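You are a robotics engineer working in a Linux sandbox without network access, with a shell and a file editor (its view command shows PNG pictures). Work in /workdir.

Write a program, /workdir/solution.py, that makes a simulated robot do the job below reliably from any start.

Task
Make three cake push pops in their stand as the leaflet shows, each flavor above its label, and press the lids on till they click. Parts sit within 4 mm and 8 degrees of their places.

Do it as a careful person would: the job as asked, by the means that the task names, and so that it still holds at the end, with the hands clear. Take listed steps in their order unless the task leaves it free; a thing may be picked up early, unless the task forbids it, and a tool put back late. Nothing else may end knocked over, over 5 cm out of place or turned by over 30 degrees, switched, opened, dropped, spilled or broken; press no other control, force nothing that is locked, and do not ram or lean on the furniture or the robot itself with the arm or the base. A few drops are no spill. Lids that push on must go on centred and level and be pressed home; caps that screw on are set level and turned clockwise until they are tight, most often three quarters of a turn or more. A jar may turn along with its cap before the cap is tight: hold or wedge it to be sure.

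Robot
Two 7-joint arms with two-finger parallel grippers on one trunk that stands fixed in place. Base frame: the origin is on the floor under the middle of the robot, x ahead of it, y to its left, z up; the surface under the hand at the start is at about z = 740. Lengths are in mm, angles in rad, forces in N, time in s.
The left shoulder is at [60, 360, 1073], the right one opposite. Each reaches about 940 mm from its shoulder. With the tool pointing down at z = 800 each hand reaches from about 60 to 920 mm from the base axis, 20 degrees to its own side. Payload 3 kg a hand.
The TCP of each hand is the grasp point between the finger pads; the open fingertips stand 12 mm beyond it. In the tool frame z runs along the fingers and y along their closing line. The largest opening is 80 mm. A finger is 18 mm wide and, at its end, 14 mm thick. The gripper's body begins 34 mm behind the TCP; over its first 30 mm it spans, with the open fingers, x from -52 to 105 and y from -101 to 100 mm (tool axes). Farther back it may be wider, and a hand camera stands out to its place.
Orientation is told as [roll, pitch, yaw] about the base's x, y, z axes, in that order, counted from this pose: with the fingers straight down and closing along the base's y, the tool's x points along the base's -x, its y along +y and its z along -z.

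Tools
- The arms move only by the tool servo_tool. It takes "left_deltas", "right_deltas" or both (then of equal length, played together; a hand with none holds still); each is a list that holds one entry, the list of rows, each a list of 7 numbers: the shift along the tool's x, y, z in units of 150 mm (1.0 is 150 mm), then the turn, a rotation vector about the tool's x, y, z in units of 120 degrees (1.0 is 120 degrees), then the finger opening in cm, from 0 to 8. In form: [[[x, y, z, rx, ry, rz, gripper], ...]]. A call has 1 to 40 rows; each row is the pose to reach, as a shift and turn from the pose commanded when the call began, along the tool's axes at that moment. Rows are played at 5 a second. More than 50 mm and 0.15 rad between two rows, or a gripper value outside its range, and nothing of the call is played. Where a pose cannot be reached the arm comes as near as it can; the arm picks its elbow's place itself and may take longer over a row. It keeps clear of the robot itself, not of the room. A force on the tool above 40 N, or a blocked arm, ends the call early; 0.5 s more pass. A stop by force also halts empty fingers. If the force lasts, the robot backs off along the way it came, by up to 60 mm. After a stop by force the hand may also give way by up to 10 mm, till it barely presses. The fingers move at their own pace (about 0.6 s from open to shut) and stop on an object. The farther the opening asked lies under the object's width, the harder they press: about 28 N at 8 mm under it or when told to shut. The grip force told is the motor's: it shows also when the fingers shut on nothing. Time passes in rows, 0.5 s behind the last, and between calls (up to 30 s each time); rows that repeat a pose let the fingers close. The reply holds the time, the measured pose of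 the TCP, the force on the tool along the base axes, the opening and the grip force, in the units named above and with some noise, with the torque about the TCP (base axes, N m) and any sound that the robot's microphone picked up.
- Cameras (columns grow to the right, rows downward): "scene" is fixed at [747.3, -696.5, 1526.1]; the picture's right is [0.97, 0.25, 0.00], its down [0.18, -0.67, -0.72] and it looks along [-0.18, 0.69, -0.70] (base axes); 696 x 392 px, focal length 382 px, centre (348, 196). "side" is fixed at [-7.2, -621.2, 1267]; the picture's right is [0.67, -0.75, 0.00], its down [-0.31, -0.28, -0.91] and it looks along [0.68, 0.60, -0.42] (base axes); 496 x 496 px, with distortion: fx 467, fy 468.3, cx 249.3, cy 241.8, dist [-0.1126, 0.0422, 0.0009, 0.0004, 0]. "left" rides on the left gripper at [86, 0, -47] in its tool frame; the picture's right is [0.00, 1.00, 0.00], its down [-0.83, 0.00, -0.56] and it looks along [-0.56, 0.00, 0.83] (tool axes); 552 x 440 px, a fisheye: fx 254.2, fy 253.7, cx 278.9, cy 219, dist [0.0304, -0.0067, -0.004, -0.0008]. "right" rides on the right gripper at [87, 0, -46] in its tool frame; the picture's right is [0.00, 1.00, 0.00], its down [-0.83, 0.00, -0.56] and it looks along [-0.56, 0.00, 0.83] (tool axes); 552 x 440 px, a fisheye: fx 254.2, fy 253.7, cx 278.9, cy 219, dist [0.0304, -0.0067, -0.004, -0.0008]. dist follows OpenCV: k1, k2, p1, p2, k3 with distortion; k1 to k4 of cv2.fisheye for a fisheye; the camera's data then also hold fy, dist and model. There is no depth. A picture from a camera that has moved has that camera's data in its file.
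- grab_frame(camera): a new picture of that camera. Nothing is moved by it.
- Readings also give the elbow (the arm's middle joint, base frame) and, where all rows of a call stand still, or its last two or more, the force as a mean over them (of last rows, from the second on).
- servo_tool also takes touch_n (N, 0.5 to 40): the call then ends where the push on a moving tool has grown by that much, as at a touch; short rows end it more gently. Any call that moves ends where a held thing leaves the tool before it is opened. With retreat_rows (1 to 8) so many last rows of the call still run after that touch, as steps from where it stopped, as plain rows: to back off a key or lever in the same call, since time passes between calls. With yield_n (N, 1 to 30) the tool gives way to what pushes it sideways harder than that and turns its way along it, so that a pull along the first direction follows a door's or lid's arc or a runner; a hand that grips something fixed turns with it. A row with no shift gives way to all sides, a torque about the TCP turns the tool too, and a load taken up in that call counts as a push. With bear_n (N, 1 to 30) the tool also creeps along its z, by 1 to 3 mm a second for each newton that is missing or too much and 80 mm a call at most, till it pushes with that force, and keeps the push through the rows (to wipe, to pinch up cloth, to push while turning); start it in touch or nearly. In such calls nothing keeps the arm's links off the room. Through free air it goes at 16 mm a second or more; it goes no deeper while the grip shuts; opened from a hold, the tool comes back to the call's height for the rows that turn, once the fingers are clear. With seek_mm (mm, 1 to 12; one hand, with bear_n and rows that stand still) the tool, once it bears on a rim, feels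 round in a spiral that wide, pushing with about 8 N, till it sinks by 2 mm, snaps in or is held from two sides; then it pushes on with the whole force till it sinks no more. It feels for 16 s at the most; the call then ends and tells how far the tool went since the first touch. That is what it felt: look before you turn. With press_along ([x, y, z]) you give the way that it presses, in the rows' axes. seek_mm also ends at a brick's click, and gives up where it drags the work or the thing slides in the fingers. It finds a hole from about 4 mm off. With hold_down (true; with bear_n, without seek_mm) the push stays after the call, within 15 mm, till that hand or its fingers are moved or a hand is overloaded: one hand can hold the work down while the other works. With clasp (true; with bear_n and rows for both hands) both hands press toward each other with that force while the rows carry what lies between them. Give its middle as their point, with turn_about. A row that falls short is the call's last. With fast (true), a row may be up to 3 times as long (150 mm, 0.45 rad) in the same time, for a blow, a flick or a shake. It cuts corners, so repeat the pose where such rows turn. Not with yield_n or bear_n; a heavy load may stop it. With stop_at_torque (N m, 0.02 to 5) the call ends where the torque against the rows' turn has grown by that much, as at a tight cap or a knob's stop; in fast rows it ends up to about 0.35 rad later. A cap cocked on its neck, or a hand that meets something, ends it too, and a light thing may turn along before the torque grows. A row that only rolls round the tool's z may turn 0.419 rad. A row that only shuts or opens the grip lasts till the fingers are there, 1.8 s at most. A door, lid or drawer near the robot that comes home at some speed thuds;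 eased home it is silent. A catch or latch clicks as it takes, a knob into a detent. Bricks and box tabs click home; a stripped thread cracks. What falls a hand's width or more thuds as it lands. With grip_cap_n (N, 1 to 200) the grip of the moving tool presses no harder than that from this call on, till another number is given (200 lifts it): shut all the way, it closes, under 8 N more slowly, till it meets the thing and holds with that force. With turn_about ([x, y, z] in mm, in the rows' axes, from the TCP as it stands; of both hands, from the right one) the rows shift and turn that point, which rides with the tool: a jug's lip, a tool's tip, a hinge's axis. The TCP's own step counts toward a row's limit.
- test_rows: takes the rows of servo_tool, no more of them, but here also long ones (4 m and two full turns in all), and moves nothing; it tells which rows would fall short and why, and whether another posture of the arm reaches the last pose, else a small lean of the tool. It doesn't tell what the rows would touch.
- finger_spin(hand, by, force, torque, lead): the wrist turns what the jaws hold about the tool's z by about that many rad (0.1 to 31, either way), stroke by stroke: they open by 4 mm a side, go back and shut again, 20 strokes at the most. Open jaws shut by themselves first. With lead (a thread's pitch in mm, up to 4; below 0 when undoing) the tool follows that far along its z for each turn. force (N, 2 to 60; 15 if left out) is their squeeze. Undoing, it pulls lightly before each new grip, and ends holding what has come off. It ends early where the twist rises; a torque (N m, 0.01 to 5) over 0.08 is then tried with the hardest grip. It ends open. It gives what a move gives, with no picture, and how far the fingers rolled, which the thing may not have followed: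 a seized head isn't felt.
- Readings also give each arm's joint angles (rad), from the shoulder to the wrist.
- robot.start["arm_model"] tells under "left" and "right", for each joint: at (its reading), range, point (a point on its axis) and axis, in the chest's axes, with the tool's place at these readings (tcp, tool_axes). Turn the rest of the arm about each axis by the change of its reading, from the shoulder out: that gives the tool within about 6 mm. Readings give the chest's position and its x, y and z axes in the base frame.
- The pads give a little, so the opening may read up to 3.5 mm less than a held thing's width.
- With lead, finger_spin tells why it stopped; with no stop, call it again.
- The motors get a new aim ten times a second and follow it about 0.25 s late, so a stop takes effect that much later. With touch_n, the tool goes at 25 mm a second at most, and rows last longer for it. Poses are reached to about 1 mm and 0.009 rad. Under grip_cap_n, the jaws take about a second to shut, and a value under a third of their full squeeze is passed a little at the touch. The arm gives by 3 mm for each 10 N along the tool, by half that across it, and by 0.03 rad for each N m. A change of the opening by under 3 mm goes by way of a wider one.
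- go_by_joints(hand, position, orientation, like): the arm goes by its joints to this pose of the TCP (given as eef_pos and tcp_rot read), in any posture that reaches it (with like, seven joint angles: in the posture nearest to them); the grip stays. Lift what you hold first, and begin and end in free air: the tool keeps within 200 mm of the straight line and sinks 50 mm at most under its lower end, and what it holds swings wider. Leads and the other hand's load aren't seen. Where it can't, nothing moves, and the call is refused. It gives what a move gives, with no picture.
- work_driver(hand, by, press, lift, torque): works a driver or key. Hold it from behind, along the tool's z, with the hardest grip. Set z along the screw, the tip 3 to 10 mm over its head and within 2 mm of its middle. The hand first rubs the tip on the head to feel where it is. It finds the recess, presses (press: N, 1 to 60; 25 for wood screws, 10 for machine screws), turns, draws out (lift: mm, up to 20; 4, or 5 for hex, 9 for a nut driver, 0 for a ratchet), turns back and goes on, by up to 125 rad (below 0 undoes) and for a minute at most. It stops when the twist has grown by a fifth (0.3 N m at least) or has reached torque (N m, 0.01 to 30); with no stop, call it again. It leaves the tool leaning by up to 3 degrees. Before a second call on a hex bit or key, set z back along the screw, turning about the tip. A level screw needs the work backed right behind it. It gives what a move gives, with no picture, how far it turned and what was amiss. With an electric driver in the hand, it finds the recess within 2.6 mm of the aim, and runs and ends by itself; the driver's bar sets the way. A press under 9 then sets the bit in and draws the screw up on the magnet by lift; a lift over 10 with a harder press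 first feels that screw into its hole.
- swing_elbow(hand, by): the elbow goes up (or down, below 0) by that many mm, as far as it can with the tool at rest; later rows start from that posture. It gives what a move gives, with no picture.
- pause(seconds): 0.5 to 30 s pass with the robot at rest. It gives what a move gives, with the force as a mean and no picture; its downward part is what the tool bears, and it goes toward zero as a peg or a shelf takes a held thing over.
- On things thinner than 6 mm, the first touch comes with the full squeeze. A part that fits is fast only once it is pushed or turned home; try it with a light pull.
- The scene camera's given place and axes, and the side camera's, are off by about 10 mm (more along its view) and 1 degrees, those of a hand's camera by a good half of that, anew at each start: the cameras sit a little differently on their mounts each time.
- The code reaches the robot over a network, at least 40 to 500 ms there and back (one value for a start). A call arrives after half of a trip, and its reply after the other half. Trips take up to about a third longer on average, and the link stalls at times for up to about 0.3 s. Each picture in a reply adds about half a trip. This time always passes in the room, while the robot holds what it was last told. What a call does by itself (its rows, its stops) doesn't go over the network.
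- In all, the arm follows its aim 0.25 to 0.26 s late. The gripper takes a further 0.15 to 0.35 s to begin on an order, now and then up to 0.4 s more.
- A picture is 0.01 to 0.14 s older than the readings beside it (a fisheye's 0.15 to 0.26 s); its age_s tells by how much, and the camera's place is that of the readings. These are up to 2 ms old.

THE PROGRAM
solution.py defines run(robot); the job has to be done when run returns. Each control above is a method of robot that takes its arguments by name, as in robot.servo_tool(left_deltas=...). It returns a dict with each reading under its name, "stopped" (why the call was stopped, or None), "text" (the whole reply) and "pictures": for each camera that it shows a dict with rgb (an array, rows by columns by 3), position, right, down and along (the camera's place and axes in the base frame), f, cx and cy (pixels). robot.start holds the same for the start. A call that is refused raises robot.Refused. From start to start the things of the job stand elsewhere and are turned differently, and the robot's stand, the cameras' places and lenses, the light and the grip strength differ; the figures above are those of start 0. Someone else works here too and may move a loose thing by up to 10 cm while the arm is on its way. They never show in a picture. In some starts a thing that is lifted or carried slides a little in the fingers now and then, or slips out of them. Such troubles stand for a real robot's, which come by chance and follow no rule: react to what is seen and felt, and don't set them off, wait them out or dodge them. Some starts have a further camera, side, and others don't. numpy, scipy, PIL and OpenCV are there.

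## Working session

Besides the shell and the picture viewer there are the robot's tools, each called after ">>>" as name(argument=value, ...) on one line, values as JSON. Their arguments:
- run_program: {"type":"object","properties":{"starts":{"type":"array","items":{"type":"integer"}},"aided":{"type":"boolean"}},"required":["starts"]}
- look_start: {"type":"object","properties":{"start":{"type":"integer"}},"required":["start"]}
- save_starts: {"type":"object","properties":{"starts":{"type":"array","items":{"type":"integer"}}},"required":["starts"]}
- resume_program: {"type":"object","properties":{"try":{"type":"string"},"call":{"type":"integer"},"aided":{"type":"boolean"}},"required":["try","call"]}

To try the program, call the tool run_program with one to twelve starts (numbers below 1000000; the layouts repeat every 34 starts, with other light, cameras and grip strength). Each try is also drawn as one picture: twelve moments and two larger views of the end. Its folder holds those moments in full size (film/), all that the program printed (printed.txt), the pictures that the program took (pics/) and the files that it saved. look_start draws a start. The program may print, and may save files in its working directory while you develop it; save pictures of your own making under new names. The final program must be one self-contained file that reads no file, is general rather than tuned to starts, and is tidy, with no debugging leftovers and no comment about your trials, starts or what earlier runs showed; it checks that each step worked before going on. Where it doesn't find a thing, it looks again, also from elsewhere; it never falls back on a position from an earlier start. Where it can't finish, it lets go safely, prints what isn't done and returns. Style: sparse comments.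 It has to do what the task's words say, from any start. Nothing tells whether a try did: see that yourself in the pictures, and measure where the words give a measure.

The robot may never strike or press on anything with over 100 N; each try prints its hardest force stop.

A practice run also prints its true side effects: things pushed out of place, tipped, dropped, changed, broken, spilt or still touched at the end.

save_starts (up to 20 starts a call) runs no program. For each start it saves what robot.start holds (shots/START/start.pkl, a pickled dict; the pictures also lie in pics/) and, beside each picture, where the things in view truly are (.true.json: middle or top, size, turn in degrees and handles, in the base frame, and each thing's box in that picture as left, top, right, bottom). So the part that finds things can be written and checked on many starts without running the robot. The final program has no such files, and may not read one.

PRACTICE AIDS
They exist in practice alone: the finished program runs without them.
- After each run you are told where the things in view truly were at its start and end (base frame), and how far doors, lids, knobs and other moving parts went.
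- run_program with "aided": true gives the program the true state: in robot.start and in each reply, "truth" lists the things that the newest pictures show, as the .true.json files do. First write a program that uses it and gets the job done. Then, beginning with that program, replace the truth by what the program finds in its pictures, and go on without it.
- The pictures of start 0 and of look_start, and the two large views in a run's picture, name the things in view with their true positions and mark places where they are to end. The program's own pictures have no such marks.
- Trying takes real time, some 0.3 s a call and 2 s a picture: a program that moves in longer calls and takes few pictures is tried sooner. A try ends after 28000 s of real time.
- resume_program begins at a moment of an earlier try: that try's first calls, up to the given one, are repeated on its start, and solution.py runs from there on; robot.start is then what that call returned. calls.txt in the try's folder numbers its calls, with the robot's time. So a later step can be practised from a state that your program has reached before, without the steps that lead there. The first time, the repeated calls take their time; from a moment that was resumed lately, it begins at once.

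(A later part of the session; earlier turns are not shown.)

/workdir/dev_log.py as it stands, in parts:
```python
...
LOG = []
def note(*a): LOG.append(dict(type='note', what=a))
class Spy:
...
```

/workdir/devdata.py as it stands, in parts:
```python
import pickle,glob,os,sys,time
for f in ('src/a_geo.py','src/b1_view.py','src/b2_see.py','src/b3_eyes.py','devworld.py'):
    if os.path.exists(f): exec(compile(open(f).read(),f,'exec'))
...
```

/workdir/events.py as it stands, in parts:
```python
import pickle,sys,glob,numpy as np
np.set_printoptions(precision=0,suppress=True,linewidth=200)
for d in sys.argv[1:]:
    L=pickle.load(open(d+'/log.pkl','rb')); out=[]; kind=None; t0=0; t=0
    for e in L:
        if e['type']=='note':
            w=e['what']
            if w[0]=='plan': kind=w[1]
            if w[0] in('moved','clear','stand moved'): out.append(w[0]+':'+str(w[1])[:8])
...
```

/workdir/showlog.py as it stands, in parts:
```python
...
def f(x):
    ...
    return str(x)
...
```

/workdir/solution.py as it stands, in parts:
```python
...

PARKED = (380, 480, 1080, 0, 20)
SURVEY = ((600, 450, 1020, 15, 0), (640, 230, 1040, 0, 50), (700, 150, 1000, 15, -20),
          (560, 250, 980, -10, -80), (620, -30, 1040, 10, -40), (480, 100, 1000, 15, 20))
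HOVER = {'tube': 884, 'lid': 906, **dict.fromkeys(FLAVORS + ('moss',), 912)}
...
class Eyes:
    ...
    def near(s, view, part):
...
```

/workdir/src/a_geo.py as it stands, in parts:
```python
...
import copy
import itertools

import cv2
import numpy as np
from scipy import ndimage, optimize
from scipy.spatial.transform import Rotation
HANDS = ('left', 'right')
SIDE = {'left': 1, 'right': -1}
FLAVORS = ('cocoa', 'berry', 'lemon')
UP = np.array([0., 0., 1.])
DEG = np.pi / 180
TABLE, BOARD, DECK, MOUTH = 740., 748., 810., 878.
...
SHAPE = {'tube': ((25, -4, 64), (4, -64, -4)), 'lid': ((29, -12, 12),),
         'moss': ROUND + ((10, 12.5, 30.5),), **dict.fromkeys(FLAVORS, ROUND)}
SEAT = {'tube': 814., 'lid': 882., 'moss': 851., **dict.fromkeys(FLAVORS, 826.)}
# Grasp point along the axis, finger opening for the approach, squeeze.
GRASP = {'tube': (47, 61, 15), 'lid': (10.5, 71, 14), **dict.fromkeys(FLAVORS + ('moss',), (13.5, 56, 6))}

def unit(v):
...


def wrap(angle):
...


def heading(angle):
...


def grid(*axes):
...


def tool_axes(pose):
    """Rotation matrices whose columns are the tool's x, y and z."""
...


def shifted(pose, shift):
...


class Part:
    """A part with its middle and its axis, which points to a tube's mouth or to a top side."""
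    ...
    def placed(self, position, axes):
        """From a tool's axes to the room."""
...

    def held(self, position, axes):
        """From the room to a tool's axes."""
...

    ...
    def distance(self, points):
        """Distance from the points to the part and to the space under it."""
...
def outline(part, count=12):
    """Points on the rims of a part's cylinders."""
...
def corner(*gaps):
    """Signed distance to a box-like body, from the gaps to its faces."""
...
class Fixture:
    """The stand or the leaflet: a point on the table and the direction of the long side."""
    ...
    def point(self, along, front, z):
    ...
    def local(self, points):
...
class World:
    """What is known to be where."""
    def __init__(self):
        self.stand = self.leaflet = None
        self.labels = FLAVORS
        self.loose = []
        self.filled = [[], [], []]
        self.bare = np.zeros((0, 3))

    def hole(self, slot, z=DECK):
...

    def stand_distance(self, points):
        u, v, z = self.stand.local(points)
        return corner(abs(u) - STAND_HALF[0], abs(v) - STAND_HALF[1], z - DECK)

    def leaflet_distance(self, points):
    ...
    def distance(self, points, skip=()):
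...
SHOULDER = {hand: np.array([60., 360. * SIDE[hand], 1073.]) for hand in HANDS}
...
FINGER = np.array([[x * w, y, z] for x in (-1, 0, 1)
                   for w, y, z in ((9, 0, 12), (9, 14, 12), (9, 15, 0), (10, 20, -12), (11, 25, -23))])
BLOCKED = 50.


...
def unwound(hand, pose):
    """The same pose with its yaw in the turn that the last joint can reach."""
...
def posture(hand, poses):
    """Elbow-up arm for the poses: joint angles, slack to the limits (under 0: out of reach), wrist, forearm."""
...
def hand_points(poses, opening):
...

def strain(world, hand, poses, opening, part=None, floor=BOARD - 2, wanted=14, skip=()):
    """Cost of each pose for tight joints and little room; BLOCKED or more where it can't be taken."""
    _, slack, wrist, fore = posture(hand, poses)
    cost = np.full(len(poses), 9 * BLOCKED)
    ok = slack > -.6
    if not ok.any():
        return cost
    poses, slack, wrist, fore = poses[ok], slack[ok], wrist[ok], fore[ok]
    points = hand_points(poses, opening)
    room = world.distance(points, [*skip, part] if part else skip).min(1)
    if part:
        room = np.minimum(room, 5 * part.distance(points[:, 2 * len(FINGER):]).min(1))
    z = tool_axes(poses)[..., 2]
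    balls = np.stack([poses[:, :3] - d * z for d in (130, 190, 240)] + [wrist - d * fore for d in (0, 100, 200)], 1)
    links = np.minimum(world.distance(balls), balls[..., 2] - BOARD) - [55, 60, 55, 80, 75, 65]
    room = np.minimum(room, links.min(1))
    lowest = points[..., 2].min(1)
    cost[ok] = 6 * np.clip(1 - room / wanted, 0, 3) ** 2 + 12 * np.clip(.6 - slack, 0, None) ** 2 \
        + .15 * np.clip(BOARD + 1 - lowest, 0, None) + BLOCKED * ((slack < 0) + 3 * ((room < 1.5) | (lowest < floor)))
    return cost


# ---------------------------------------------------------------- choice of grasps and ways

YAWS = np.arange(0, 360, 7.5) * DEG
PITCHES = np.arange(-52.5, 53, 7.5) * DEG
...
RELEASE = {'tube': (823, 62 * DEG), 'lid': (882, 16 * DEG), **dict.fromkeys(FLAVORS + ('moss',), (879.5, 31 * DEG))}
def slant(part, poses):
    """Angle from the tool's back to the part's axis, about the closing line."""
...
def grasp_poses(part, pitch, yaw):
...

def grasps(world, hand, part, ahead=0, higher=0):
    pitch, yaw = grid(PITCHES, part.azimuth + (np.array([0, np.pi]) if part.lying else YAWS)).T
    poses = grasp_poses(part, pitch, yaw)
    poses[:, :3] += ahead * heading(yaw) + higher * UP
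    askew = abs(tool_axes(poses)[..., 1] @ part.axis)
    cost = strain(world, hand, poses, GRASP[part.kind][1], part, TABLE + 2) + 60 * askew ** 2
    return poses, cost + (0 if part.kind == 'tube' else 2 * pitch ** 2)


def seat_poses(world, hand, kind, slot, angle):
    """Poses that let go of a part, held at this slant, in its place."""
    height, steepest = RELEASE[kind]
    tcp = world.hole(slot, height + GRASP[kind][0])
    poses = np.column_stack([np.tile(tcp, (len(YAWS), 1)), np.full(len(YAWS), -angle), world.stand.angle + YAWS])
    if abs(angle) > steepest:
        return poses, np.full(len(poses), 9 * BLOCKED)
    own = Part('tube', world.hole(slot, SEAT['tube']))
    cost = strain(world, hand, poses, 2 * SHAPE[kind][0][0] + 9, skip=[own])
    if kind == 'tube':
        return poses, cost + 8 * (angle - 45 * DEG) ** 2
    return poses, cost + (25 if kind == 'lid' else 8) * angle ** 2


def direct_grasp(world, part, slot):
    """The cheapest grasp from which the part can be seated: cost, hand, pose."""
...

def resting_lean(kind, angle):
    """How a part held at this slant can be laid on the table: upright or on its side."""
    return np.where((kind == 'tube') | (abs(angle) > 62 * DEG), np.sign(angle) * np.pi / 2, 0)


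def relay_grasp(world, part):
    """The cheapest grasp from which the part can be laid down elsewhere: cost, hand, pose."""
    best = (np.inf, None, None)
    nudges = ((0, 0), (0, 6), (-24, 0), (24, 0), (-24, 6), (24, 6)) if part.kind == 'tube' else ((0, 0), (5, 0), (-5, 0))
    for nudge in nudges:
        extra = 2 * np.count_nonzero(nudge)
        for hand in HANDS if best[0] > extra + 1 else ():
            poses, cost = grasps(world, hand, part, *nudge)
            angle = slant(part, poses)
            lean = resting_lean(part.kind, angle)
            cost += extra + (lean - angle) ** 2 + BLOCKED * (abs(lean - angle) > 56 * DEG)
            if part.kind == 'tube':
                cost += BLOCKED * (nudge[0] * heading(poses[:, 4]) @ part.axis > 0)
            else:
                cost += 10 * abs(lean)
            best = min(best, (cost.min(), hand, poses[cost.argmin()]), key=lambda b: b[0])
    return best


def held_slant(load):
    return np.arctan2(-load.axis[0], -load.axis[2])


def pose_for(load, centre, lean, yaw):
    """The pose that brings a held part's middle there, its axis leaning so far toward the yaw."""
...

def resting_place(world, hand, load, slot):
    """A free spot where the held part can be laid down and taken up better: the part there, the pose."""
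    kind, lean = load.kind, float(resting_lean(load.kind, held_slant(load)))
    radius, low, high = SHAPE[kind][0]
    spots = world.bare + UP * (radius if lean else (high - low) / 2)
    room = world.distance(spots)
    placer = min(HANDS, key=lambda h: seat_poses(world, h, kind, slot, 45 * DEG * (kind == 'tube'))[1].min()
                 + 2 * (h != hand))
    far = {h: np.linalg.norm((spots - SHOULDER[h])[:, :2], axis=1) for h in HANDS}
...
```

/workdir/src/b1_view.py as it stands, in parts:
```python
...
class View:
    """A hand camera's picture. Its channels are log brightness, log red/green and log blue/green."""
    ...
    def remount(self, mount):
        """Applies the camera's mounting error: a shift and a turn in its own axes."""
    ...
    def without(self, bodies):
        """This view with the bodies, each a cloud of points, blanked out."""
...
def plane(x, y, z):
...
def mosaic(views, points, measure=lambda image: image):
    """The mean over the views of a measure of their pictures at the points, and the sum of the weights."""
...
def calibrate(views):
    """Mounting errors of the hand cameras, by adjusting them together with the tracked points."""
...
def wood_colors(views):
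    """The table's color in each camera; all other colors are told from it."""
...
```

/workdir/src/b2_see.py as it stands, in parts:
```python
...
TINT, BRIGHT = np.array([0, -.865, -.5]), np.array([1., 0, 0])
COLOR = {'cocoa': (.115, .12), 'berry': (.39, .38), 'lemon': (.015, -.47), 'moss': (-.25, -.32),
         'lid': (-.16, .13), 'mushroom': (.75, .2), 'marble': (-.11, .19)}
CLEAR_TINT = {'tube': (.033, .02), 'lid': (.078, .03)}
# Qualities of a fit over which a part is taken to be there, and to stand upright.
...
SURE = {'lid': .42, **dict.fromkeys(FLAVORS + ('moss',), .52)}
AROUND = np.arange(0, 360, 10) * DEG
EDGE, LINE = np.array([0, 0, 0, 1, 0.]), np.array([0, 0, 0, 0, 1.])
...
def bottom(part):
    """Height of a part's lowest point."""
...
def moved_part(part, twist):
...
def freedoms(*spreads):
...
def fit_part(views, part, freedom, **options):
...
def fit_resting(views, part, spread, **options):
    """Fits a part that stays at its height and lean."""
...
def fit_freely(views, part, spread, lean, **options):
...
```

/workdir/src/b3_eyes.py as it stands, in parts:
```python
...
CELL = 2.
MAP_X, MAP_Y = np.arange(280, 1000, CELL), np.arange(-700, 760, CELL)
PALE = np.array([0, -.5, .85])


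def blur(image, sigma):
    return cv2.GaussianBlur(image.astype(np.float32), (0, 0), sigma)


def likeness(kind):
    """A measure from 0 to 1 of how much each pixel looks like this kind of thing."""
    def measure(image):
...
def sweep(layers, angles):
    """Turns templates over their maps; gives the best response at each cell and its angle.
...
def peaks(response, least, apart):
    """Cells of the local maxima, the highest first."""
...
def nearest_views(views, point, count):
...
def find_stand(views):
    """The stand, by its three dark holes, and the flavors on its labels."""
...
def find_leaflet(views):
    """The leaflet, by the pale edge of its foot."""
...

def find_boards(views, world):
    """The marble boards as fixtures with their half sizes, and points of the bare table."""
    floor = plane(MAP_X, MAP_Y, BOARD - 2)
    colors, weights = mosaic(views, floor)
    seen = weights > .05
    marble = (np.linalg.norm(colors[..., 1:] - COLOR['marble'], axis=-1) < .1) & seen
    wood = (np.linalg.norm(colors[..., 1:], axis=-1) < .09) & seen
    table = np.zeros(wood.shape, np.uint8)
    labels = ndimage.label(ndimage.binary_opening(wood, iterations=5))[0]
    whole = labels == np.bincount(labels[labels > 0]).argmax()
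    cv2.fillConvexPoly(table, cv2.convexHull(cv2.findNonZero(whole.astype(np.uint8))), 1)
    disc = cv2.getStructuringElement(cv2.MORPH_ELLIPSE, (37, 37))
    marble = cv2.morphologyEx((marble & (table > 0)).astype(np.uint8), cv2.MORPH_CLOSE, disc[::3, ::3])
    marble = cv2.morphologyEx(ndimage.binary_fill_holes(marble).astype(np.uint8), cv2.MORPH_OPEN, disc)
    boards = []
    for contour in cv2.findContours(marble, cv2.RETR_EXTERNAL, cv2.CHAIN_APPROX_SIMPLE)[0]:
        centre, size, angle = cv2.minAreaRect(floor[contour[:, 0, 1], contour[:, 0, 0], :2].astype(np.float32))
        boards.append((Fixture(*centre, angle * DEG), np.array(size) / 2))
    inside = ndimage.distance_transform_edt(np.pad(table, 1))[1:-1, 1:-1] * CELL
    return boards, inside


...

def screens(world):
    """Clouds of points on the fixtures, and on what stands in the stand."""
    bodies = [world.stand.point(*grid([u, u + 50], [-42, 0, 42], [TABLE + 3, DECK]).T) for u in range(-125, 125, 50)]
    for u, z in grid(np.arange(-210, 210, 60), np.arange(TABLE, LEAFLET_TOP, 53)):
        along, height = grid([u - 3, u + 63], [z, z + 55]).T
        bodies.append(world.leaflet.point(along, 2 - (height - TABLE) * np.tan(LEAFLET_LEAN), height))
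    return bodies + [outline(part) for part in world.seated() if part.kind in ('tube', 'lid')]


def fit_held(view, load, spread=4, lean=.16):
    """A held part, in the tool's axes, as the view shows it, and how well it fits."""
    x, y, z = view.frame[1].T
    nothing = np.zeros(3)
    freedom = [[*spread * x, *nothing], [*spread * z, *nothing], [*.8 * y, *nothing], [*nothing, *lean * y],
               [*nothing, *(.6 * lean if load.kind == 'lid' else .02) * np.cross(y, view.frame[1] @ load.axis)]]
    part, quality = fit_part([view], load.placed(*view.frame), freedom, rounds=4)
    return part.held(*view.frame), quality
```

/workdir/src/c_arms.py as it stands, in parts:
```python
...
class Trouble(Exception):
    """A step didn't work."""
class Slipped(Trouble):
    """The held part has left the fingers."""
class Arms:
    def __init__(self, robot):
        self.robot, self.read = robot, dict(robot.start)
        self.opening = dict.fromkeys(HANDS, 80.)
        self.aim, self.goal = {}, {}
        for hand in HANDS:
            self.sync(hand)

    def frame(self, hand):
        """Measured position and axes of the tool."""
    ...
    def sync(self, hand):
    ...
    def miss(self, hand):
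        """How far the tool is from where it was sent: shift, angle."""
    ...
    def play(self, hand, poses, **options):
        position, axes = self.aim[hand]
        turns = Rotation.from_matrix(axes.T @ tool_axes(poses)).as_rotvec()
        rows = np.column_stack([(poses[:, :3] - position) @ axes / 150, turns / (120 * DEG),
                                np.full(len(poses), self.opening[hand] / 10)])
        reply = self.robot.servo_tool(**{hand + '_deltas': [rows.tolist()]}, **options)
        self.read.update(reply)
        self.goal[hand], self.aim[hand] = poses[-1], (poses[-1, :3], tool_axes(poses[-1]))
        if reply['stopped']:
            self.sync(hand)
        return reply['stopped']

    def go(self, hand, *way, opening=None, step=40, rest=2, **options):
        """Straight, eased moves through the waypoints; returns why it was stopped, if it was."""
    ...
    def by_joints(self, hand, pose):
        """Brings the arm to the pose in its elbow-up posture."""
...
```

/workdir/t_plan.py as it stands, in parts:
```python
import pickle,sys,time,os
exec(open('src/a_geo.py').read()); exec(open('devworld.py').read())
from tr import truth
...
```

```bash
cd /workdir && python3 - <<'E'
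s=open('src/a_geo.py').read()
s=s.replace("GRASP = {'tube': (47, 61, 15), 'lid': (10.5, 71, 14), **dict.fromkeys(FLAVORS + ('moss',), (13.5, 56, 6))}",
            "GRASP = {'tube': (47, 61, 15), 'lid': (4.5, 71, 14), **dict.fromkeys(FLAVORS + ('moss',), (12.5, 56, 6))}")
s=s.replace('''        self.labels = FLAVORS
        self.loose = []
''','''        self.labels = ()
        self.boards, self.loose = [], []
''')
s=s.replace('''    def stand_distance(self, points):''','''    def board_distance(self, points):
        best = np.full(points.shape[:-1], np.inf)
        for board, half in self.boards:
            u, v, _ = board.local(points)
            best = np.minimum(best, corner(abs(u) - half[0], abs(v) - half[1]))
        return best

    def height(self, points):
        """Height of the points over the table, or over a board at or near them."""
        return points[..., 2] - np.where(self.board_distance(points) < 4, BOARD, TABLE)

    def stand_distance(self, points):''')
s=s.replace("BLOCKED = 50.\n","PARKED = (380, 480, 1080, 0, 20)\nBLOCKED = 50.\n")
a=s.index("def strain("); b=s.index("# ---------------------------------------------------------------- choice of grasps")
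s=s[:a]+'''def strain(world, hand, poses, opening, part=None, least=1.5, wanted=14, skip=()):
    """Cost of each pose for tight joints and little room; BLOCKED or more where it can't be taken."""
    _, slack, wrist, fore = posture(hand, poses)
    cost = np.full(len(poses), 9 * BLOCKED)
    ok = slack > -.6
    if not ok.any():
        return cost
    poses, slack, wrist, fore = poses[ok], slack[ok], wrist[ok], fore[ok]
    points = hand_points(poses, opening)
    room = world.distance(points, [*skip, part] if part else skip).min(1)
    if part:
        room = np.minimum(room, 5 * part.distance(points[:, 2 * len(FINGER):]).min(1))
    z = tool_axes(poses)[..., 2]
    balls = np.stack([poses[:, :3] - d * z for d in (130, 190, 240)] + [wrist - d * fore for d in (0, 100, 200)], 1)
    from_other_arm = np.linalg.norm(balls[..., :2] - np.multiply(PARKED[:2], [1, -SIDE[hand]]), axis=-1) - 200
    links = np.minimum.reduce([world.distance(balls), balls[..., 2] - BOARD, from_other_arm]) - [55, 60, 55, 80, 75, 65]
    room = np.minimum(room, links.min(1))
    lowest = world.height(points).min(1)
    cost[ok] = 6 * np.clip(1 - room / wanted, 0, 3) ** 2 + 12 * np.clip(.6 - slack, 0, None) ** 2 \\
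        + .15 * np.clip(5 - lowest, 0, None) + .004 * np.clip(-SIDE[hand] * poses[:, 1], 0, None) \\
        + BLOCKED * ((slack < 0) + 3 * ((room < 1.5) | (lowest < least)))
    return cost


def rise_needed(world, poses, opening):
    return np.maximum(3 - world.height(hand_points(poses, opening)).min(1), 0)


'''+s[b:]
a=s.index("def grasps("); b=s.index("def seat_poses(")
s=s[:a]+'''def grasps(world, hand, part, ahead=0, higher=0):
    pitch, yaw = grid(PITCHES, part.azimuth + (np.array([0, np.pi]) if part.lying else YAWS)).T
    poses = grasp_poses(part, pitch, yaw)
    poses[:, :3] += ahead * heading(yaw) + higher * UP
    rise = np.minimum(rise_needed(world, poses, GRASP[part.kind][1]), 6 if part.kind == 'lid' else 3)
    poses[:, 2] += rise
    askew = abs(tool_axes(poses)[..., 1] @ part.axis)
    cost = strain(world, hand, poses, GRASP[part.kind][1], part) + .4 * rise + 150 * askew ** 2
    return poses, cost + (0 if part.kind == 'tube' else 2 * pitch ** 2)


'''+s[b:]
a=s.index("def resting_lean("); b=s.index("def held_slant(")
s=s[:a]+'''def resting_lean(kind, angle):
    """The lean at which a part held at this slant is laid down: a tube flat, the others so that they come to stand."""
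    if kind == 'tube':
        return np.sign(angle) * np.pi / 2
    return np.clip(angle + np.clip(-angle, -35 * DEG, 53 * DEG), -32 * DEG, 32 * DEG)


def relay_grasp(world, part):
    """The cheapest grasp from which the part can be laid down elsewhere: cost, hand, pose."""
    best = (np.inf, None, None)
    nudges = ((0, 0), (0, 6), (-24, 0), (24, 0), (-24, 6), (24, 6)) if part.kind == 'tube' else ((0, 0), (5, 0), (-5, 0))
    for nudge in nudges:
        extra = 2 * np.count_nonzero(nudge)
        for hand in HANDS if best[0] > extra + 1 else ():
            poses, cost = grasps(world, hand, part, *nudge)
            angle = slant(part, poses)
            lean = resting_lean(part.kind, angle)
            cost += extra + (lean - angle) ** 2
            if part.kind == 'tube':
                cost += BLOCKED * ((abs(lean - angle) > 56 * DEG) | (nudge[0] * heading(poses[:, 4]) @ part.axis > 0))
            else:
                cost += 10 * abs(lean) + 15 * np.clip(abs(lean - angle - 9 * DEG) - 44 * DEG, 0, None)
            best = min(best, (cost.min(), hand, poses[cost.argmin()]), key=lambda b: b[0])
    return best


'''+s[b:]
a=s.index("def resting_place(")
s=s[:a]+'''def laying_pose(world, load, spot, yaw):
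    """The part as it will rest at the spot, and the pose that lets go of it there."""
    lean = float(resting_lean(load.kind, held_slant(load)))
    part = Part(load.kind, spot, np.sin(lean) * heading(yaw) + np.cos(lean) * UP)
    part.centre -= part.axis * np.mean(SHAPE[load.kind][0][1:])
    part.centre[2] += TABLE - outline(part, 36)[:, 2].min()
    pose = pose_for(load, part.centre, lean, yaw)
    pose[2] += rise_needed(world, pose[None], GRASP[load.kind][1])[0]
    return part if load.kind == 'tube' else Part(load.kind, np.r_[spot[:2], TABLE + SHAPE[load.kind][0][2]]), pose


def resting_place(world, hand, load, slot):
    """A free spot and a yaw for laying the held part down so that it can be taken up better."""
    kind, spots = load.kind, world.bare
    room = world.distance(spots + UP * 15)
    placer = min(HANDS, key=lambda h: seat_poses(world, h, kind, slot, 45 * DEG * (kind == 'tube'))[1].min()
                 + 2 * (h != hand))
    far = {h: np.linalg.norm((spots - SHOULDER[h])[:, :2], axis=1) for h in HANDS}
    rank = abs(far[placer] - 460) + 2 * np.clip(far[hand] - 660, 0, None) + 4 * np.clip(110 - room, 0, None) \\
        + 2 * np.clip(140 - world.stand_distance(spots), 0, None) + 3 * np.clip(-SIDE[hand] * spots[:, 1] - 120, 0, None) \\
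        + .15 * np.linalg.norm(spots - world.hole(slot), axis=1) + np.where(room < 50, np.inf, 0)
    best = (np.inf, None, None)
    for _ in range(12):
        if best[0] < 3 or not np.isfinite(rank).any():
            break
        spot = spots[rank.argmin()]
        rank[np.linalg.norm(spots - spot, axis=1) < 55] = np.inf
        options = []
        for yaw in YAWS[::3]:
            part, pose = laying_pose(world, load, spot, yaw)
            cost = strain(world, hand, pose[None], GRASP[kind][1])[0]
            if cost < BLOCKED and world.distance(part.at(SHAPE[kind][-1][1])[None])[0] > 25:
                options.append((cost, part, yaw))
        for cost, part, yaw in sorted(options, key=lambda o: o[0])[:16 if kind == 'tube' else 1]:
            if cost < best[0]:
                onward = direct_grasp(world, part, slot)[0]
                cost += onward if onward < BLOCKED else BLOCKED + relay_grasp(world, part)[0]
                best = min(best, (cost, spot, yaw), key=lambda b: b[0])
    return best[1:]


def overlook(world, point):
    """A hand and a pose from which its camera looks down on the point."""
    pitch, yaw = grid([0, 20 * DEG, 40 * DEG], YAWS[::2]).T
    poses = np.column_stack([np.tile(np.r_[point[:2], 975], (len(yaw), 1)), pitch, yaw])
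    poses[:, :3] -= 40 * heading(yaw)
    sight = np.linspace(poses[:, :3] + tool_axes(poses) @ [86, 0, -47], np.r_[point[:2], TABLE + 15], 30, axis=1)
    hidden = np.minimum(world.stand_distance(sight - UP * 80), world.leaflet_distance(sight)).min(1)
    costs = {hand: strain(world, hand, poses, 80, wanted=40) + pitch + .1 * np.clip(20 - hidden, 0, 60) for hand in HANDS}
    hand = min(HANDS, key=lambda h: costs[h].min())
    return (hand, poses[costs[hand].argmin()]) if costs[hand].min() < BLOCKED else (None, None)


def way_over(world, hand, start, goal, opening, load=None):
    """Waypoints from over the start to over the goal. A load is carried low, and not over the other tubes."""
    def at(pose, z):
        return np.r_[pose[:2], z, pose[3:]]

    gates = [goal]
    if load and world.stand_distance(np.r_[goal[:2], DECK][None])[0] < 5:
        gates += [shifted(goal, side * 115 * world.stand.front) for side in (1, -1)]
    tubes = [p.centre for p in world.seated() if p.kind == 'tube' and np.linalg.norm((p.centre - goal[:3])[:2]) > 42]
    best = (np.inf, None)
    for gate in gates:
        lowest = max(start[2], goal[2] if gate is goal else 0)
        for z in [lowest] + [z for z in (865, 920, 960, 1000, 1040, 1090) if z > lowest]:
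            a, b = at(start, z), at(gate, z)
            end = [b] if gate is goal else [b, at(gate, max(z, goal[2])), at(goal, max(z, goal[2]))]
            drawn = [np.r_[SHOULDER[hand][:2] + 500 * unit((p[:3] - SHOULDER[hand])[:2]), z, p[3:] * [0, 1]]
                     for p in (a, (a + b) / 2, b)]
            for way in ([a, *end], [a, drawn[1], *end], [a, drawn[0], drawn[2], *end]):
                cost = (.02 if load else .004) * z + .5 * len(way)
                if cost > best[0]:
                    continue
                poses = np.vstack([np.linspace(p, q, int(np.linalg.norm((q - p) * [1, 1, 1, 150, 150]) / 30) + 2)
                                   for p, q in zip(way, way[1:])])
                cost += strain(world, hand, poses, opening, least=45, wanted=40).max()
                if load:
                    points = poses[:, None, :3] + outline(load, 4) @ tool_axes(poses).transpose(0, 2, 1)
                    room = min(world.distance(points).min(), world.height(points).min() - 15)
                    cost += 6 * max(1 - room / 30, 0) ** 2 + 3 * BLOCKED * (room < 3)
                    cost += 3 * any(np.linalg.norm((poses[:, :3] - c)[:, :2], axis=1).min() < 50 for c in tubes)
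                best = min(best, (cost, way), key=lambda b: b[0])
    return best[1]
'''
open('src/a_geo.py','w').write(s)

s=open('src/b3_eyes.py').read()
a=s.index("def find_boards("); b=s.index("def screens(")
s=s[:a]+'''def open_floor(world, points):
    return np.minimum(world.stand_distance(points), world.leaflet_distance(points)) > 0


def find_boards(views, world):
    """The marble boards as fixtures with their half sizes, and points well inside the table's edge."""
    floor = plane(MAP_X, MAP_Y, BOARD - 2)
    colors, weights = mosaic(views, floor)
    seen = (weights > .05) & open_floor(world, floor)
    patches = ndimage.label(ndimage.binary_opening((np.linalg.norm(colors[..., 1:], axis=-1) < .09) & seen, iterations=5))[0]
    wood = patches == np.bincount(patches[patches > 0]).argmax()
    table = cv2.fillConvexPoly(np.zeros(wood.shape, np.uint8), cv2.convexHull(cv2.findNonZero(wood.astype(np.uint8))), 1)
    marble = (np.linalg.norm(colors[..., 1:] - COLOR['marble'], axis=-1) < .1) & (colors @ TINT < .04) & seen & (table > 0)
    marble = ndimage.binary_opening(ndimage.binary_fill_holes(ndimage.binary_closing(marble, iterations=3)), np.ones((9, 9)))
    patches, count = ndimage.label(marble)
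    boards = []
    for points in (floor[patches == n + 1] for n in range(count)):
        if len(points) * CELL ** 2 > 9000:
            centre, size, angle = cv2.minAreaRect(points[:, :2].astype(np.float32))
            boards.append((Fixture(*centre, angle * DEG), np.array(size) / 2))
    inner = ndimage.distance_transform_edt(np.pad(table, 1))[1:-1, 1:-1] * CELL > 105
    return boards, floor[::7, ::7][inner[::7, ::7]] * [1, 1, 0] + UP * TABLE


def resting(kind, spot, axis, floor):
    part = Part(kind, spot, axis)
    part.centre[2] += floor - bottom(part)
    return part


def examine(views, guess, floors=(TABLE, BOARD)):
    """The pose near the guess that fits the views best, and how well."""
    kind, views = guess.kind, nearest_views(views, guess.centre, 4)
    if not views:
        return guess, 0

    def best(axes, floors, **options):
        return max((fit_resting(views, resting(kind, guess.centre, axis, floor), 7, **options)
                    for axis in axes for floor in floors), key=lambda found: found[1])

    part, quality = best([unit(guess.axis * [1, 1, 0]) if kind == 'tube' else UP], floors)
    doubtful = quality < SURE[kind]
    if doubtful and kind != 'tube':
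        turns = heading(np.arange(0, 180 if kind in FLAVORS else 360, 30) * DEG)
        axes = [np.cos(tilt * DEG) * UP + np.sin(tilt * DEG) * turn for tilt in TILTS[kind] for turn in turns]
        fallen = best(axes + [guess.axis, -UP], [np.mean(floors)], rounds=2)[0]
        other, score = fit_freely(views, fallen, 4, .1)
        if score > quality + .08:
            part, quality = other, score
    if doubtful or np.linalg.norm(views[0].position - part.centre) < 190:
        free, score = fit_freely(views, part, 3, .15)
        if score > quality + (.03 if free.axis @ part.axis < np.cos(7 * DEG) else .12):
            part, quality = free, score
    return part, quality


def detect(views, world, kind, count, near=None, known=()):
    """Up to count parts of a kind, anywhere or near a point, other than the known ones."""
    x, y = (MAP_X, MAP_Y) if near is None else (c + np.arange(-190, 191, CELL) for c in near[:2])
    floor = plane(x, y, 769 if kind == 'tube' else 758)
    like = mosaic(views, floor, likeness(kind))[0] * open_floor(world, floor)
    if kind == 'tube':
        pale = mosaic(views, floor, lambda image: np.clip(
            (blur(image, 1) - blur(image, 6)) @ (PALE + .75 * BRIGHT + 2 * TINT), -.1, .1))[0]
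        response, turn = sweep([(like, CUP_TEMPLATE), (pale, STICK_TEMPLATE)], np.arange(0, 360, 6) * DEG)
    else:
        response = blur(like, 11 / CELL)
    found = []
    for cell in peaks(response, .2, 22)[:count + len(known) + 3]:
        guess = Part(kind, floor[cell])
        if kind == 'tube':
            guess = Part(kind, floor[cell] - 30 * heading(turn[cell]), heading(turn[cell]))
        if any(part.distance(floor[cell][None])[0] < 0 for part in [*known, *found]):
            continue
        part, quality = examine(views, guess)
        note('candidate', kind, floor[cell], response[cell], quality, part.centre, part.axis)
        if quality > LIKELY and all(np.linalg.norm(part.centre - other.centre) > 25 for other in [*known, *found]):
            found.append(part)
        if len(found) == count:
            break
    return found


'''+s[b:]
s=s.replace("PALE = np.array([0, -.5, .85])\n","""PALE = np.array([0, -.5, .85])
CLEAR_TINT = {'tube': (.033, .02), 'lid': (.078, .03)}
CUP_TEMPLATE = [(-30, 30, -20, 20, 1), (-30, 30, 30, 38, -.3), (-30, 30, -38, -30, -.3),
                (-90, -48, 10, 25, -.2), (-90, -48, -25, -10, -.2)]
STICK_TEMPLATE = [(-90, -45, -3, 3, 3), (-90, -45, 7, 12, -1.5), (-90, -45, -12, -7, -1.5)]
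# Fits better than LIKELY show that a part is there, those better than SURE that it rests in the usual way.
LIKELY, SURE = .34, {'tube': .4, 'lid': .43, **dict.fromkeys(FLAVORS + ('moss',), .52)}
TILTS = {'lid': (), 'moss': (90, 129), **dict.fromkeys(FLAVORS, (90,))}
""")
a=s.index("def fit_held(")
s=s[:a]+'''def fit_held(view, load, spread=3.5, lean=.16):
    """A held part, in the tool's axes, as the view shows it, and how well it fits."""
    x, y, z = np.eye(3)
    sideways = .6 * lean if load.kind == 'lid' else .02
    freedom = [(spread * x, 0 * x), (spread * z, 0 * x), (.8 * y, 0 * x), (0 * x, (lean + .001) * y),
               (0 * x, (sideways + .001) * np.cross(y, load.axis))]
    freedom = (np.array(freedom) @ view.frame[1].T).reshape(-1, 6)
    part, quality = fit_part([view], load.placed(*view.frame), freedom, rounds=4)
    return part.held(*view.frame), quality


class Eyes:
    """Takes pictures with the hand cameras and keeps the world up to date."""

    def __init__(self, robot, arms, world):
        self.robot, self.arms, self.world = robot, arms, world
        self.mounts = self.wood = None

    def look(self, hand, tag):
        picture = self.robot.grab_frame(camera=hand)['pictures'][hand]
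        view = View(picture, hand, self.arms.frame(hand), self.arms.width(hand))
        mark(tag, view)
        if self.wood:
            view.remount(self.mounts[hand])
            view.image -= self.wood[hand]
        return view

    def of_table(self, views):
        bodies = screens(self.world)
        return [view.without(bodies) for view in views]

    def survey(self, views):
        """Calibrates the cameras and finds everything; False if the stand or the leaflet isn't found."""
        world = self.world
        if not self.wood:
            self.mounts = calibrate(views)
            for view in views:
                view.remount(self.mounts[view.hand])
            self.wood = wood_colors(views)
            for view in views:
                view.image -= self.wood[view.hand]
        (world.stand, world.labels), world.leaflet = find_stand(views), find_leaflet(views)
        if not (world.stand and world.leaflet):
            return False
        views = self.of_table(views)
        world.boards, spots = find_boards(views, world)
        world.bare = spots[world.board_distance(spots) > 42]
        for kind in SHAPE:
            world.loose += detect(views, world, kind, 1 if kind in FLAVORS else 3)
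        note('survey', world.stand, world.leaflet, world.boards, world.loose)
        return True

    def add(self, views, kind, near):
        """Looks for one more part of the kind near a point."""
        known = [part for part in self.world.loose if part.kind == kind]
        found = detect(self.of_table(views), self.world, kind, 1, near, known)
        self.world.loose += found
        return bool(found)

    def find_again(self, part, views):
        """Updates a loose part from closer views; False if it is no longer there."""
        on_tube = part.centre[2] > DECK + 30
        views = views if on_tube else self.of_table(views)
        floors = [bottom(part)] if on_tube else (TABLE, BOARD)
        found, quality = examine(views, part, floors)
        latest = fit_resting(views[-1:], found, 1, rounds=1)[1]
        note('again', part.kind, part.centre, found.centre, found.axis, quality, latest)
        if min(quality, latest) > LIKELY:
            part.centre, part.axis = found.centre, found.axis
            return True
        self.world.loose.remove(part)
        self.add(views[-1:], part.kind, part.centre)
        return False

    def in_hand(self, view, load):
        """The held part as it now sits in the fingers; None where it can't be made out."""
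        found, quality = fit_held(view, load)
        if quality < HELD[load.kind]:
            turned = [Part(load.kind, load.centre + [shift, 0, sink], Rotation.from_rotvec([0, turn, 0]).apply(load.axis))
                      for turn, shift, sink in grid([-.6, -.3, 0, .3, .6], [-5, 0, 5], [0, 6])]
            found, quality = max([(found, quality)] + [fit_held(view, guess) for guess in turned], key=lambda f: f[1])
        if load.kind != 'tube' and found.axis @ load.axis > np.cos(5 * DEG):
            found = fit_held(view, Part(load.kind, found.centre, load.axis), 1.5, 0)[0]
        note('held', load.kind, load.centre, load.axis, found.centre, found.axis, quality)
        return found if quality > .27 else None

    def target(self, view, slot, load):
        """The middle of the hole, or of the tube, under the held part; None if it isn't there."""
        guess = Part('hole', self.world.hole(slot)) if load.kind == 'tube' else Part('cup', self.world.hole(slot, SEAT['tube']))
        view = view.without([outline(load.placed(*view.frame))[-24:]] if load.kind == 'tube' else [outline(load.placed(*view.frame))])
        found, quality = fit_resting([view], guess, 2.5)
        if quality < .42:
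            found, quality = max((fit_resting([view], moved_part(guess, np.r_[shift, 0, 0, 0, 0]), 2.5)
                                  for shift in grid([-6, 0, 6], [-6, 0, 6])), key=lambda f: f[1])
        note('target', guess.centre, found.centre, quality)
        return found.centre if quality > LIKELY else None

    def seated(self, view, slot, kind):
        """Whether the view shows a part of this kind upright in its place."""
        guess = Part('cup' if kind == 'tube' else kind, self.world.hole(slot, SEAT[kind]))
        part, quality = fit_part([view], guess, freedoms(2, 2, 3, .07, .07, 0))
        off = part.centre - guess.centre
        note('seated', kind, off, part.axis, quality)
        if kind == 'moss' and mosaic([view], part.at(25)[None], likeness('mushroom'))[0][0] < -1:
            return False
        return quality > LIKELY and np.linalg.norm(off) < (4 if kind == 'lid' else 6) \\
            and part.axis[2] > np.cos((7 if kind in ('tube', 'lid') else 18) * DEG)

    def perched(self, view, slot, kind):
        """A part of this kind that sits on the tube's mouth, or None."""
        guesses = [Part(kind, self.world.hole(slot, z), UP + lean * heading(turn))
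                   for z in (MOUTH - 3, MOUTH + 10) for lean, turn in [(0., 0.), *grid([.45], YAWS[::8])]]
        part, quality = max((fit_freely([view], guess, 5, .2) for guess in guesses), key=lambda f: f[1])
        note('perched', kind, part.centre, part.axis, quality)
        return part if quality > LIKELY + .06 else None
'''
s=s.replace("TILTS = {","HELD = {'tube': .36, 'lid': .45, **dict.fromkeys(FLAVORS + ('moss',), .45)}\nTILTS = {")
open('src/b3_eyes.py','w').write(s)
s=open('src/b2_see.py').read()
a=s.index("CLEAR_TINT = "); b=s.index("AROUND = np")
s=s[:a]+s[b:]
open('src/b2_see.py','w').write(s)
E
cat > src/d_job.py <<'E'


# ---------------------------------------------------------------- the job

SURVEY = ((600, 450, 1020, 15, 0), (640, 230, 1040, 0, 50), (700, 150, 1000, 15, -20),
          (560, 250, 980, -10, -80), (620, -30, 1040, 10, -40), (480, 100, 1000, 15, 20))
HOVER = {'tube': 884, 'lid': 906, **dict.fromkeys(FLAVORS + ('moss',), 912)}


def mirrored(hand, pose):
    return np.array(pose) * [1, SIDE[hand], 1, DEG, SIDE[hand] * DEG]


class Job:
    def __init__(self, robot):
        self.arms, self.world = Arms(robot), World()
        self.eyes = Eyes(robot, self.arms, self.world)
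        self.active = None
        self.load = None
        self.last_seen = {}

    # Getting about

    def move(self, hand, *way, **options):
        """A move that may end at a touch; True if it did."""
        stopped = self.arms.go(hand, *way, **options)
        if self.load and not self.gripping(hand, self.load.kind):
            kind, self.load = self.load.kind, None
            self.last_seen[kind] = self.arms.frame(hand)[0]
            raise Slipped('a %s slipped out of the fingers' % kind)
        return bool(stopped)

    def gripping(self, hand, kind):
        return -9 < self.arms.width(hand) - 2 * SHAPE[kind][0][0] < 4

    def travel(self, hand, goal, opening=None):
        arms = self.arms
        if self.active not in (None, hand):
            self.park(self.active)
        self.active = hand
        goal = unwound(hand, goal)
        for _ in range(3):
            width = arms.width(hand) if self.load else max(arms.width(hand), opening or 0)
            way = way_over(self.world, hand, arms.goal[hand], goal, width, self.load)
            if not self.move(hand, *way, opening=opening):
                shift, angle = arms.miss(hand)
                joints = np.array(arms.read[hand + '_joint angles'])
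                if np.linalg.norm(shift) > 8 or angle > .05 or abs(joints - posture(hand, way[-1][None])[0]).max() > 1.3:
                    note('by joints', shift, angle)
                    arms.sync(hand)
                    arms.by_joints(hand, way[-1])
                if not self.move(hand, goal, rest=3):
                    return
            note('blocked')
            self.move(hand, shifted(arms.goal[hand], UP * 40))
        raise Trouble('the way was blocked')

    def park(self, hand):
        self.active = hand
        self.travel(hand, mirrored(hand, PARKED))
        self.active = None

    def survey(self):
        arms, views = self.arms, []
        for shift in ((0, 0, 0), (-50, 30, 30)):
            arms.go('left', mirrored('left', PARKED))
            for hand in ('right', 'left'):
                for pose in SURVEY:
                    arms.go(hand, shifted(mirrored(hand, pose), shift), rest=3)
                    views.append(self.eyes.look(hand, 'survey'))
                if hand == 'right':
                    arms.go(hand, mirrored(hand, PARKED))
            if self.eyes.survey(views):
                self.active = 'left'
                return
        raise Trouble('the stand or the leaflet was not found')

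    def search(self, kind):
        """Looks for a missing part: where it was last seen, round the stand, then all over the table."""
        world = self.world
        start = self.last_seen.get(kind, world.hole(1))
        around = world.stand.point(*np.array([(-70, 100), (70, 100), (-70, -100), (70, -100), (-190, 0), (190, 0)]).T, TABLE)
        spots = np.vstack([around, grid([400, 600, 800], np.arange(-440, 700, 220), [TABLE])])
        views = []
        for spot in [start, *sorted(spots, key=lambda p: np.linalg.norm((p - start)[:2]))]:
            hand, pose = overlook(world, spot)
            if hand:
                self.travel(hand, pose, 80)
                views.append(self.eyes.look(hand, 'search'))
                if self.eyes.add(views[-3:], kind, spot):
                    return
        raise Trouble('a %s is nowhere to be seen' % kind)

    # Taking up and laying down

    def take(self, hand, part, pose):
        """Grasps and lifts the part, after two closer looks; False if that has to be planned anew."""
        arms, world = self.arms, self.world
        _, opening, squeeze = GRASP[part.kind]
        self.last_seen[part.kind] = part.centre
        self.travel(hand, shifted(unwound(hand, pose), UP * 105), opening)
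        pose, views = shifted(arms.goal[hand], -UP * 105), []
        for height in (105, 46):
            if views and self.move(hand, shifted(pose, UP * height), step=25, rest=3):
                return False
            views.append(self.eyes.look(hand, 'pick'))
            before = Part(part.kind, part.centre, part.axis)
            if not self.eyes.find_again(part, views):
                return False
            turned = abs(part.axis @ before.axis) if part.kind in FLAVORS else part.axis @ before.axis
            if np.linalg.norm(part.centre - before.centre) > 15 or turned < np.cos(7 * DEG):
                return False
            along = (pose[:3] - before.centre) @ before.axis
            pose = shifted(pose, part.at(along * np.sign(part.axis @ before.axis)) - before.at(along))
            if part.lying:
                pose[4] += wrap(2 * (part.azimuth - before.azimuth)) / 2
            pose[2] += min(rise_needed(world, pose[None], opening)[0], 3)
            if strain(world, hand, pose[None], opening, part, least=1)[0] > 3 * BLOCKED:
                note('no room')
                return False
        aim = shifted(pose, np.clip(arms.miss(hand)[0], -3, 3))
        self.move(hand, shifted(aim, UP * 40), aim, step=12, touch_n=4)
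        if arms.frame(hand)[0][2] > pose[2] + 5:
            note('touched', arms.frame(hand)[0] - pose[:3])
            self.move(hand, shifted(arms.goal[hand], UP * 60))
            return False
        self.move(hand, opening=0, rest=11, grip_cap_n=squeeze)
        if not self.gripping(hand, part.kind):
            note('width', arms.width(hand))
            self.let_go(hand, opening)
            return False
        world.loose.remove(part)
        load = part.held(*arms.frame(hand))
        facing = -1 if part.kind in FLAVORS and load.axis[2] > 0 else 1
        self.load = Part(part.kind, load.centre * [1, 0, 1], load.axis * [facing, 0, facing])
        self.move(hand, shifted(arms.goal[hand], UP * 60), step=20)
        return True

    def let_go(self, hand, opening, back=0):
        self.load = None
        self.move(hand, opening=opening, rest=6)
        pose = self.arms.goal[hand]
        pose = shifted(pose, -back * tool_axes(pose)[:, 2])
        self.move(hand, pose, shifted(pose, UP * 65), step=20, rest=3)

    def lay_down(self, hand, slot):
        world = self.world
        spot, yaw = resting_place(world, hand, self.load, slot)
        if spot is None:
            raise Trouble('there is no free spot to lay a part down')
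        self.travel(hand, shifted(laying_pose(world, self.load, spot, yaw)[1], UP * 50))
        self.load = self.eyes.in_hand(self.eyes.look(hand, 'relay'), self.load) or self.load
        part, pose = laying_pose(world, self.load, spot, self.arms.goal[hand][4])
        self.move(hand, shifted(pose, UP * 20), rest=0)
        self.move(hand, shifted(pose, -UP * 1.5), step=5, touch_n=2)
        world.loose.append(part)
        self.let_go(hand, GRASP[part.kind][1])

    # Seating

    def line_up(self, hand, slot, offset):
        """Brings the held part upright over its place; False if it sits too badly in the fingers."""
        arms, kind = self.arms, self.load.kind
        low = SHAPE[kind][-1 if kind == 'tube' else 0][1]
        for _ in range(6):
            view = self.eyes.look(hand, 'align')
            load = self.eyes.in_hand(view, self.load)
            if not load:
                return False
            self.load = load
            if abs(held_slant(load)) > RELEASE[kind][1] + 7 * DEG or abs(load.axis[1]) > .11:
                return False
            target = self.eyes.target(view, slot, load)
            if target is None:
                raise Trouble('the place for a %s is not to be seen' % kind)
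            part, pose = load.placed(*arms.frame(hand)), arms.goal[hand].copy()
            error = target + offset + UP * (HOVER[kind] + low - target[2]) - part.at(low)
            lean = np.arcsin(part.axis @ heading(pose[4]))
            note('error', error, lean)
            if np.linalg.norm(error[:2]) < .6 and abs(error[2]) < 3 and abs(lean) < 1.5 * DEG:
                break
            pose[:3] += error + tool_axes(pose) @ load.at(low)
            pose[3] -= lean if abs(lean) > DEG else 0
            pose[:3] -= tool_axes(pose) @ load.at(low)
            self.move(hand, pose, step=10, rest=3)
            if np.linalg.norm(error[:2]) < 1.3 and abs(error[2]) < 4 and abs(lean) < 3 * DEG:
                break
        return True

    def lower(self, hand, slot):
        """Takes the held part down into its place; False if it doesn't go."""
        arms, world, kind = self.arms, self.world, self.load.kind
        steepest = RELEASE[kind][1]
        poses, cost = seat_poses(world, hand, kind, slot, np.clip(held_slant(self.load), -steepest, steepest))
        yaw = poses[np.argmin(cost + .15 * abs(unwound(hand, poses)[:, 4] - arms.goal[hand][4])), 4]
        self.travel(hand, pose_for(self.load, world.hole(slot, HOVER[kind] + 4), 0, yaw))
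        for ahead, aside in ((0, 0), (0, 0), (1.5, 0), (-1.5, 0), (0, 1.5), (0, -1.5)):
            if not self.line_up(hand, slot, ahead * heading(yaw) + aside * heading(yaw + np.pi / 2)):
                return False
            hover = arms.goal[hand]
            drop = self.load.placed(*arms.frame(hand)).centre[2] - RELEASE[kind][0]
            if kind not in ('tube', 'lid'):
                drop = min(drop, hand_points(hover[None], 40)[0, :2 * len(FINGER), 2].min() - MOUTH - 2)
            self.move(hand, shifted(hover, -UP * drop), step=5, touch_n=5 if kind == 'lid' else 3)
            short = arms.frame(hand)[0][2] - (hover[2] - drop)
            note('short', kind, short)
            if short < {'tube': 25, 'lid': 7}.get(kind, 5):
                return True
            self.eyes.look(hand, 'stuck')
            self.move(hand, hover, step=15)
        return False

    def push(self, hand, slot, depth, force):
        """Pushes down on the middle of the tube with the shut fingers; gives the height that their tips reached."""
        arms = self.arms
        poses, cost = seat_poses(self.world, hand, 'lid', slot, 0)
        pose = poses[np.argmin(cost + 2 * abs(unwound(hand, poses)[:, 4] - arms.goal[hand][4]))]
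        pose[2] = MOUTH + 62
        self.travel(hand, pose, 0)
        pose = arms.goal[hand]
        self.move(hand, np.r_[pose[:2], depth + 12, pose[3:]], step=5, touch_n=force)
        tips = arms.frame(hand)[0][2] - 12
        note('pushed', tips, arms.read[hand + '_force'], arms.clicks)
        self.move(hand, shifted(pose, UP * 15), rest=3)
        self.move(hand, opening=70, rest=5)
        return tips

    def settle(self, hand, slot, kind, clicks):
        """Sees to it that a part which was let go over the tube is home; False if it has to be taken again."""
        for attempt in range(3):
            view = self.eyes.look(hand, 'placed')
            if self.eyes.seated(view, slot, kind):
                if kind != 'lid':
                    return True
                tips = self.push(hand, slot, MOUTH + 3, 10 + 8 * attempt)
                if self.arms.clicks > clicks or (attempt and tips < SEAT['lid'] + 12.5):
                    return self.eyes.seated(self.eyes.look(hand, 'pressed'), slot, kind)
                continue
            part = kind != 'tube' and self.eyes.perched(view, slot, kind)
            if not part:
                return False
            if kind == 'lid' or part.axis[2] < .7 or attempt == 2:
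                self.world.loose.append(part)
                return False
            self.push(hand, slot, MOUTH - 10 + 12 * (kind == 'moss'), 4)
        raise Trouble('a lid does not click')

    def seat(self, hand, slot):
        kind, clicks = self.load.kind, self.arms.clicks
        try:
            if not self.lower(hand, slot):
                note('regrasp')
                self.lay_down(hand, slot)
                return False
            self.let_go(hand, 2 * SHAPE[kind][0][0] + 11, 25 if kind == 'tube' else 0)
            self.last_seen[kind] = self.world.hole(slot)
        except Slipped:
            if np.linalg.norm((self.arms.goal[hand][:3] - self.world.hole(slot))[:2]) > 70:
                raise
            note('slipped over the place')
            self.let_go(hand, 70)
        return self.settle(hand, slot, kind, clicks)

    def fill(self, slot, kind):
        world, relays = self.world, 0
        for _ in range(14):
            if not any(part.kind == kind for part in world.loose):
                self.search(kind)
            parts = [part for part in world.loose if part.kind == kind]
            parts = [part for part in parts if part.centre[2] > DECK] or parts
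            (cost, hand, pose), part = min(((direct_grasp(world, p, slot), p) for p in parts), key=lambda o: o[0][0])
            direct = cost < (10 if relays < 1 else BLOCKED)
            if not direct:
                (cost, hand, pose), part = min(((relay_grasp(world, p), p) for p in parts), key=lambda o: o[0][0])
            note('plan', kind, slot, direct, cost, hand, pose)
            if cost > 3 * BLOCKED:
                raise Trouble('a %s is out of reach' % kind)
            try:
                if not self.take(hand, part, pose):
                    note('not taken')
                elif not direct:
                    self.lay_down(hand, slot)
                    relays += 1
                elif self.seat(hand, slot):
                    world.filled[slot].append(kind)
                    return
            except Slipped:
                note('slipped')
                self.let_go(hand, 80)
                self.search(kind)
        raise Trouble('no %s could be seated' % kind)

    def clear_the_way(self):
        """Moves the parts that the standing tubes would shut in."""
        world = self.world
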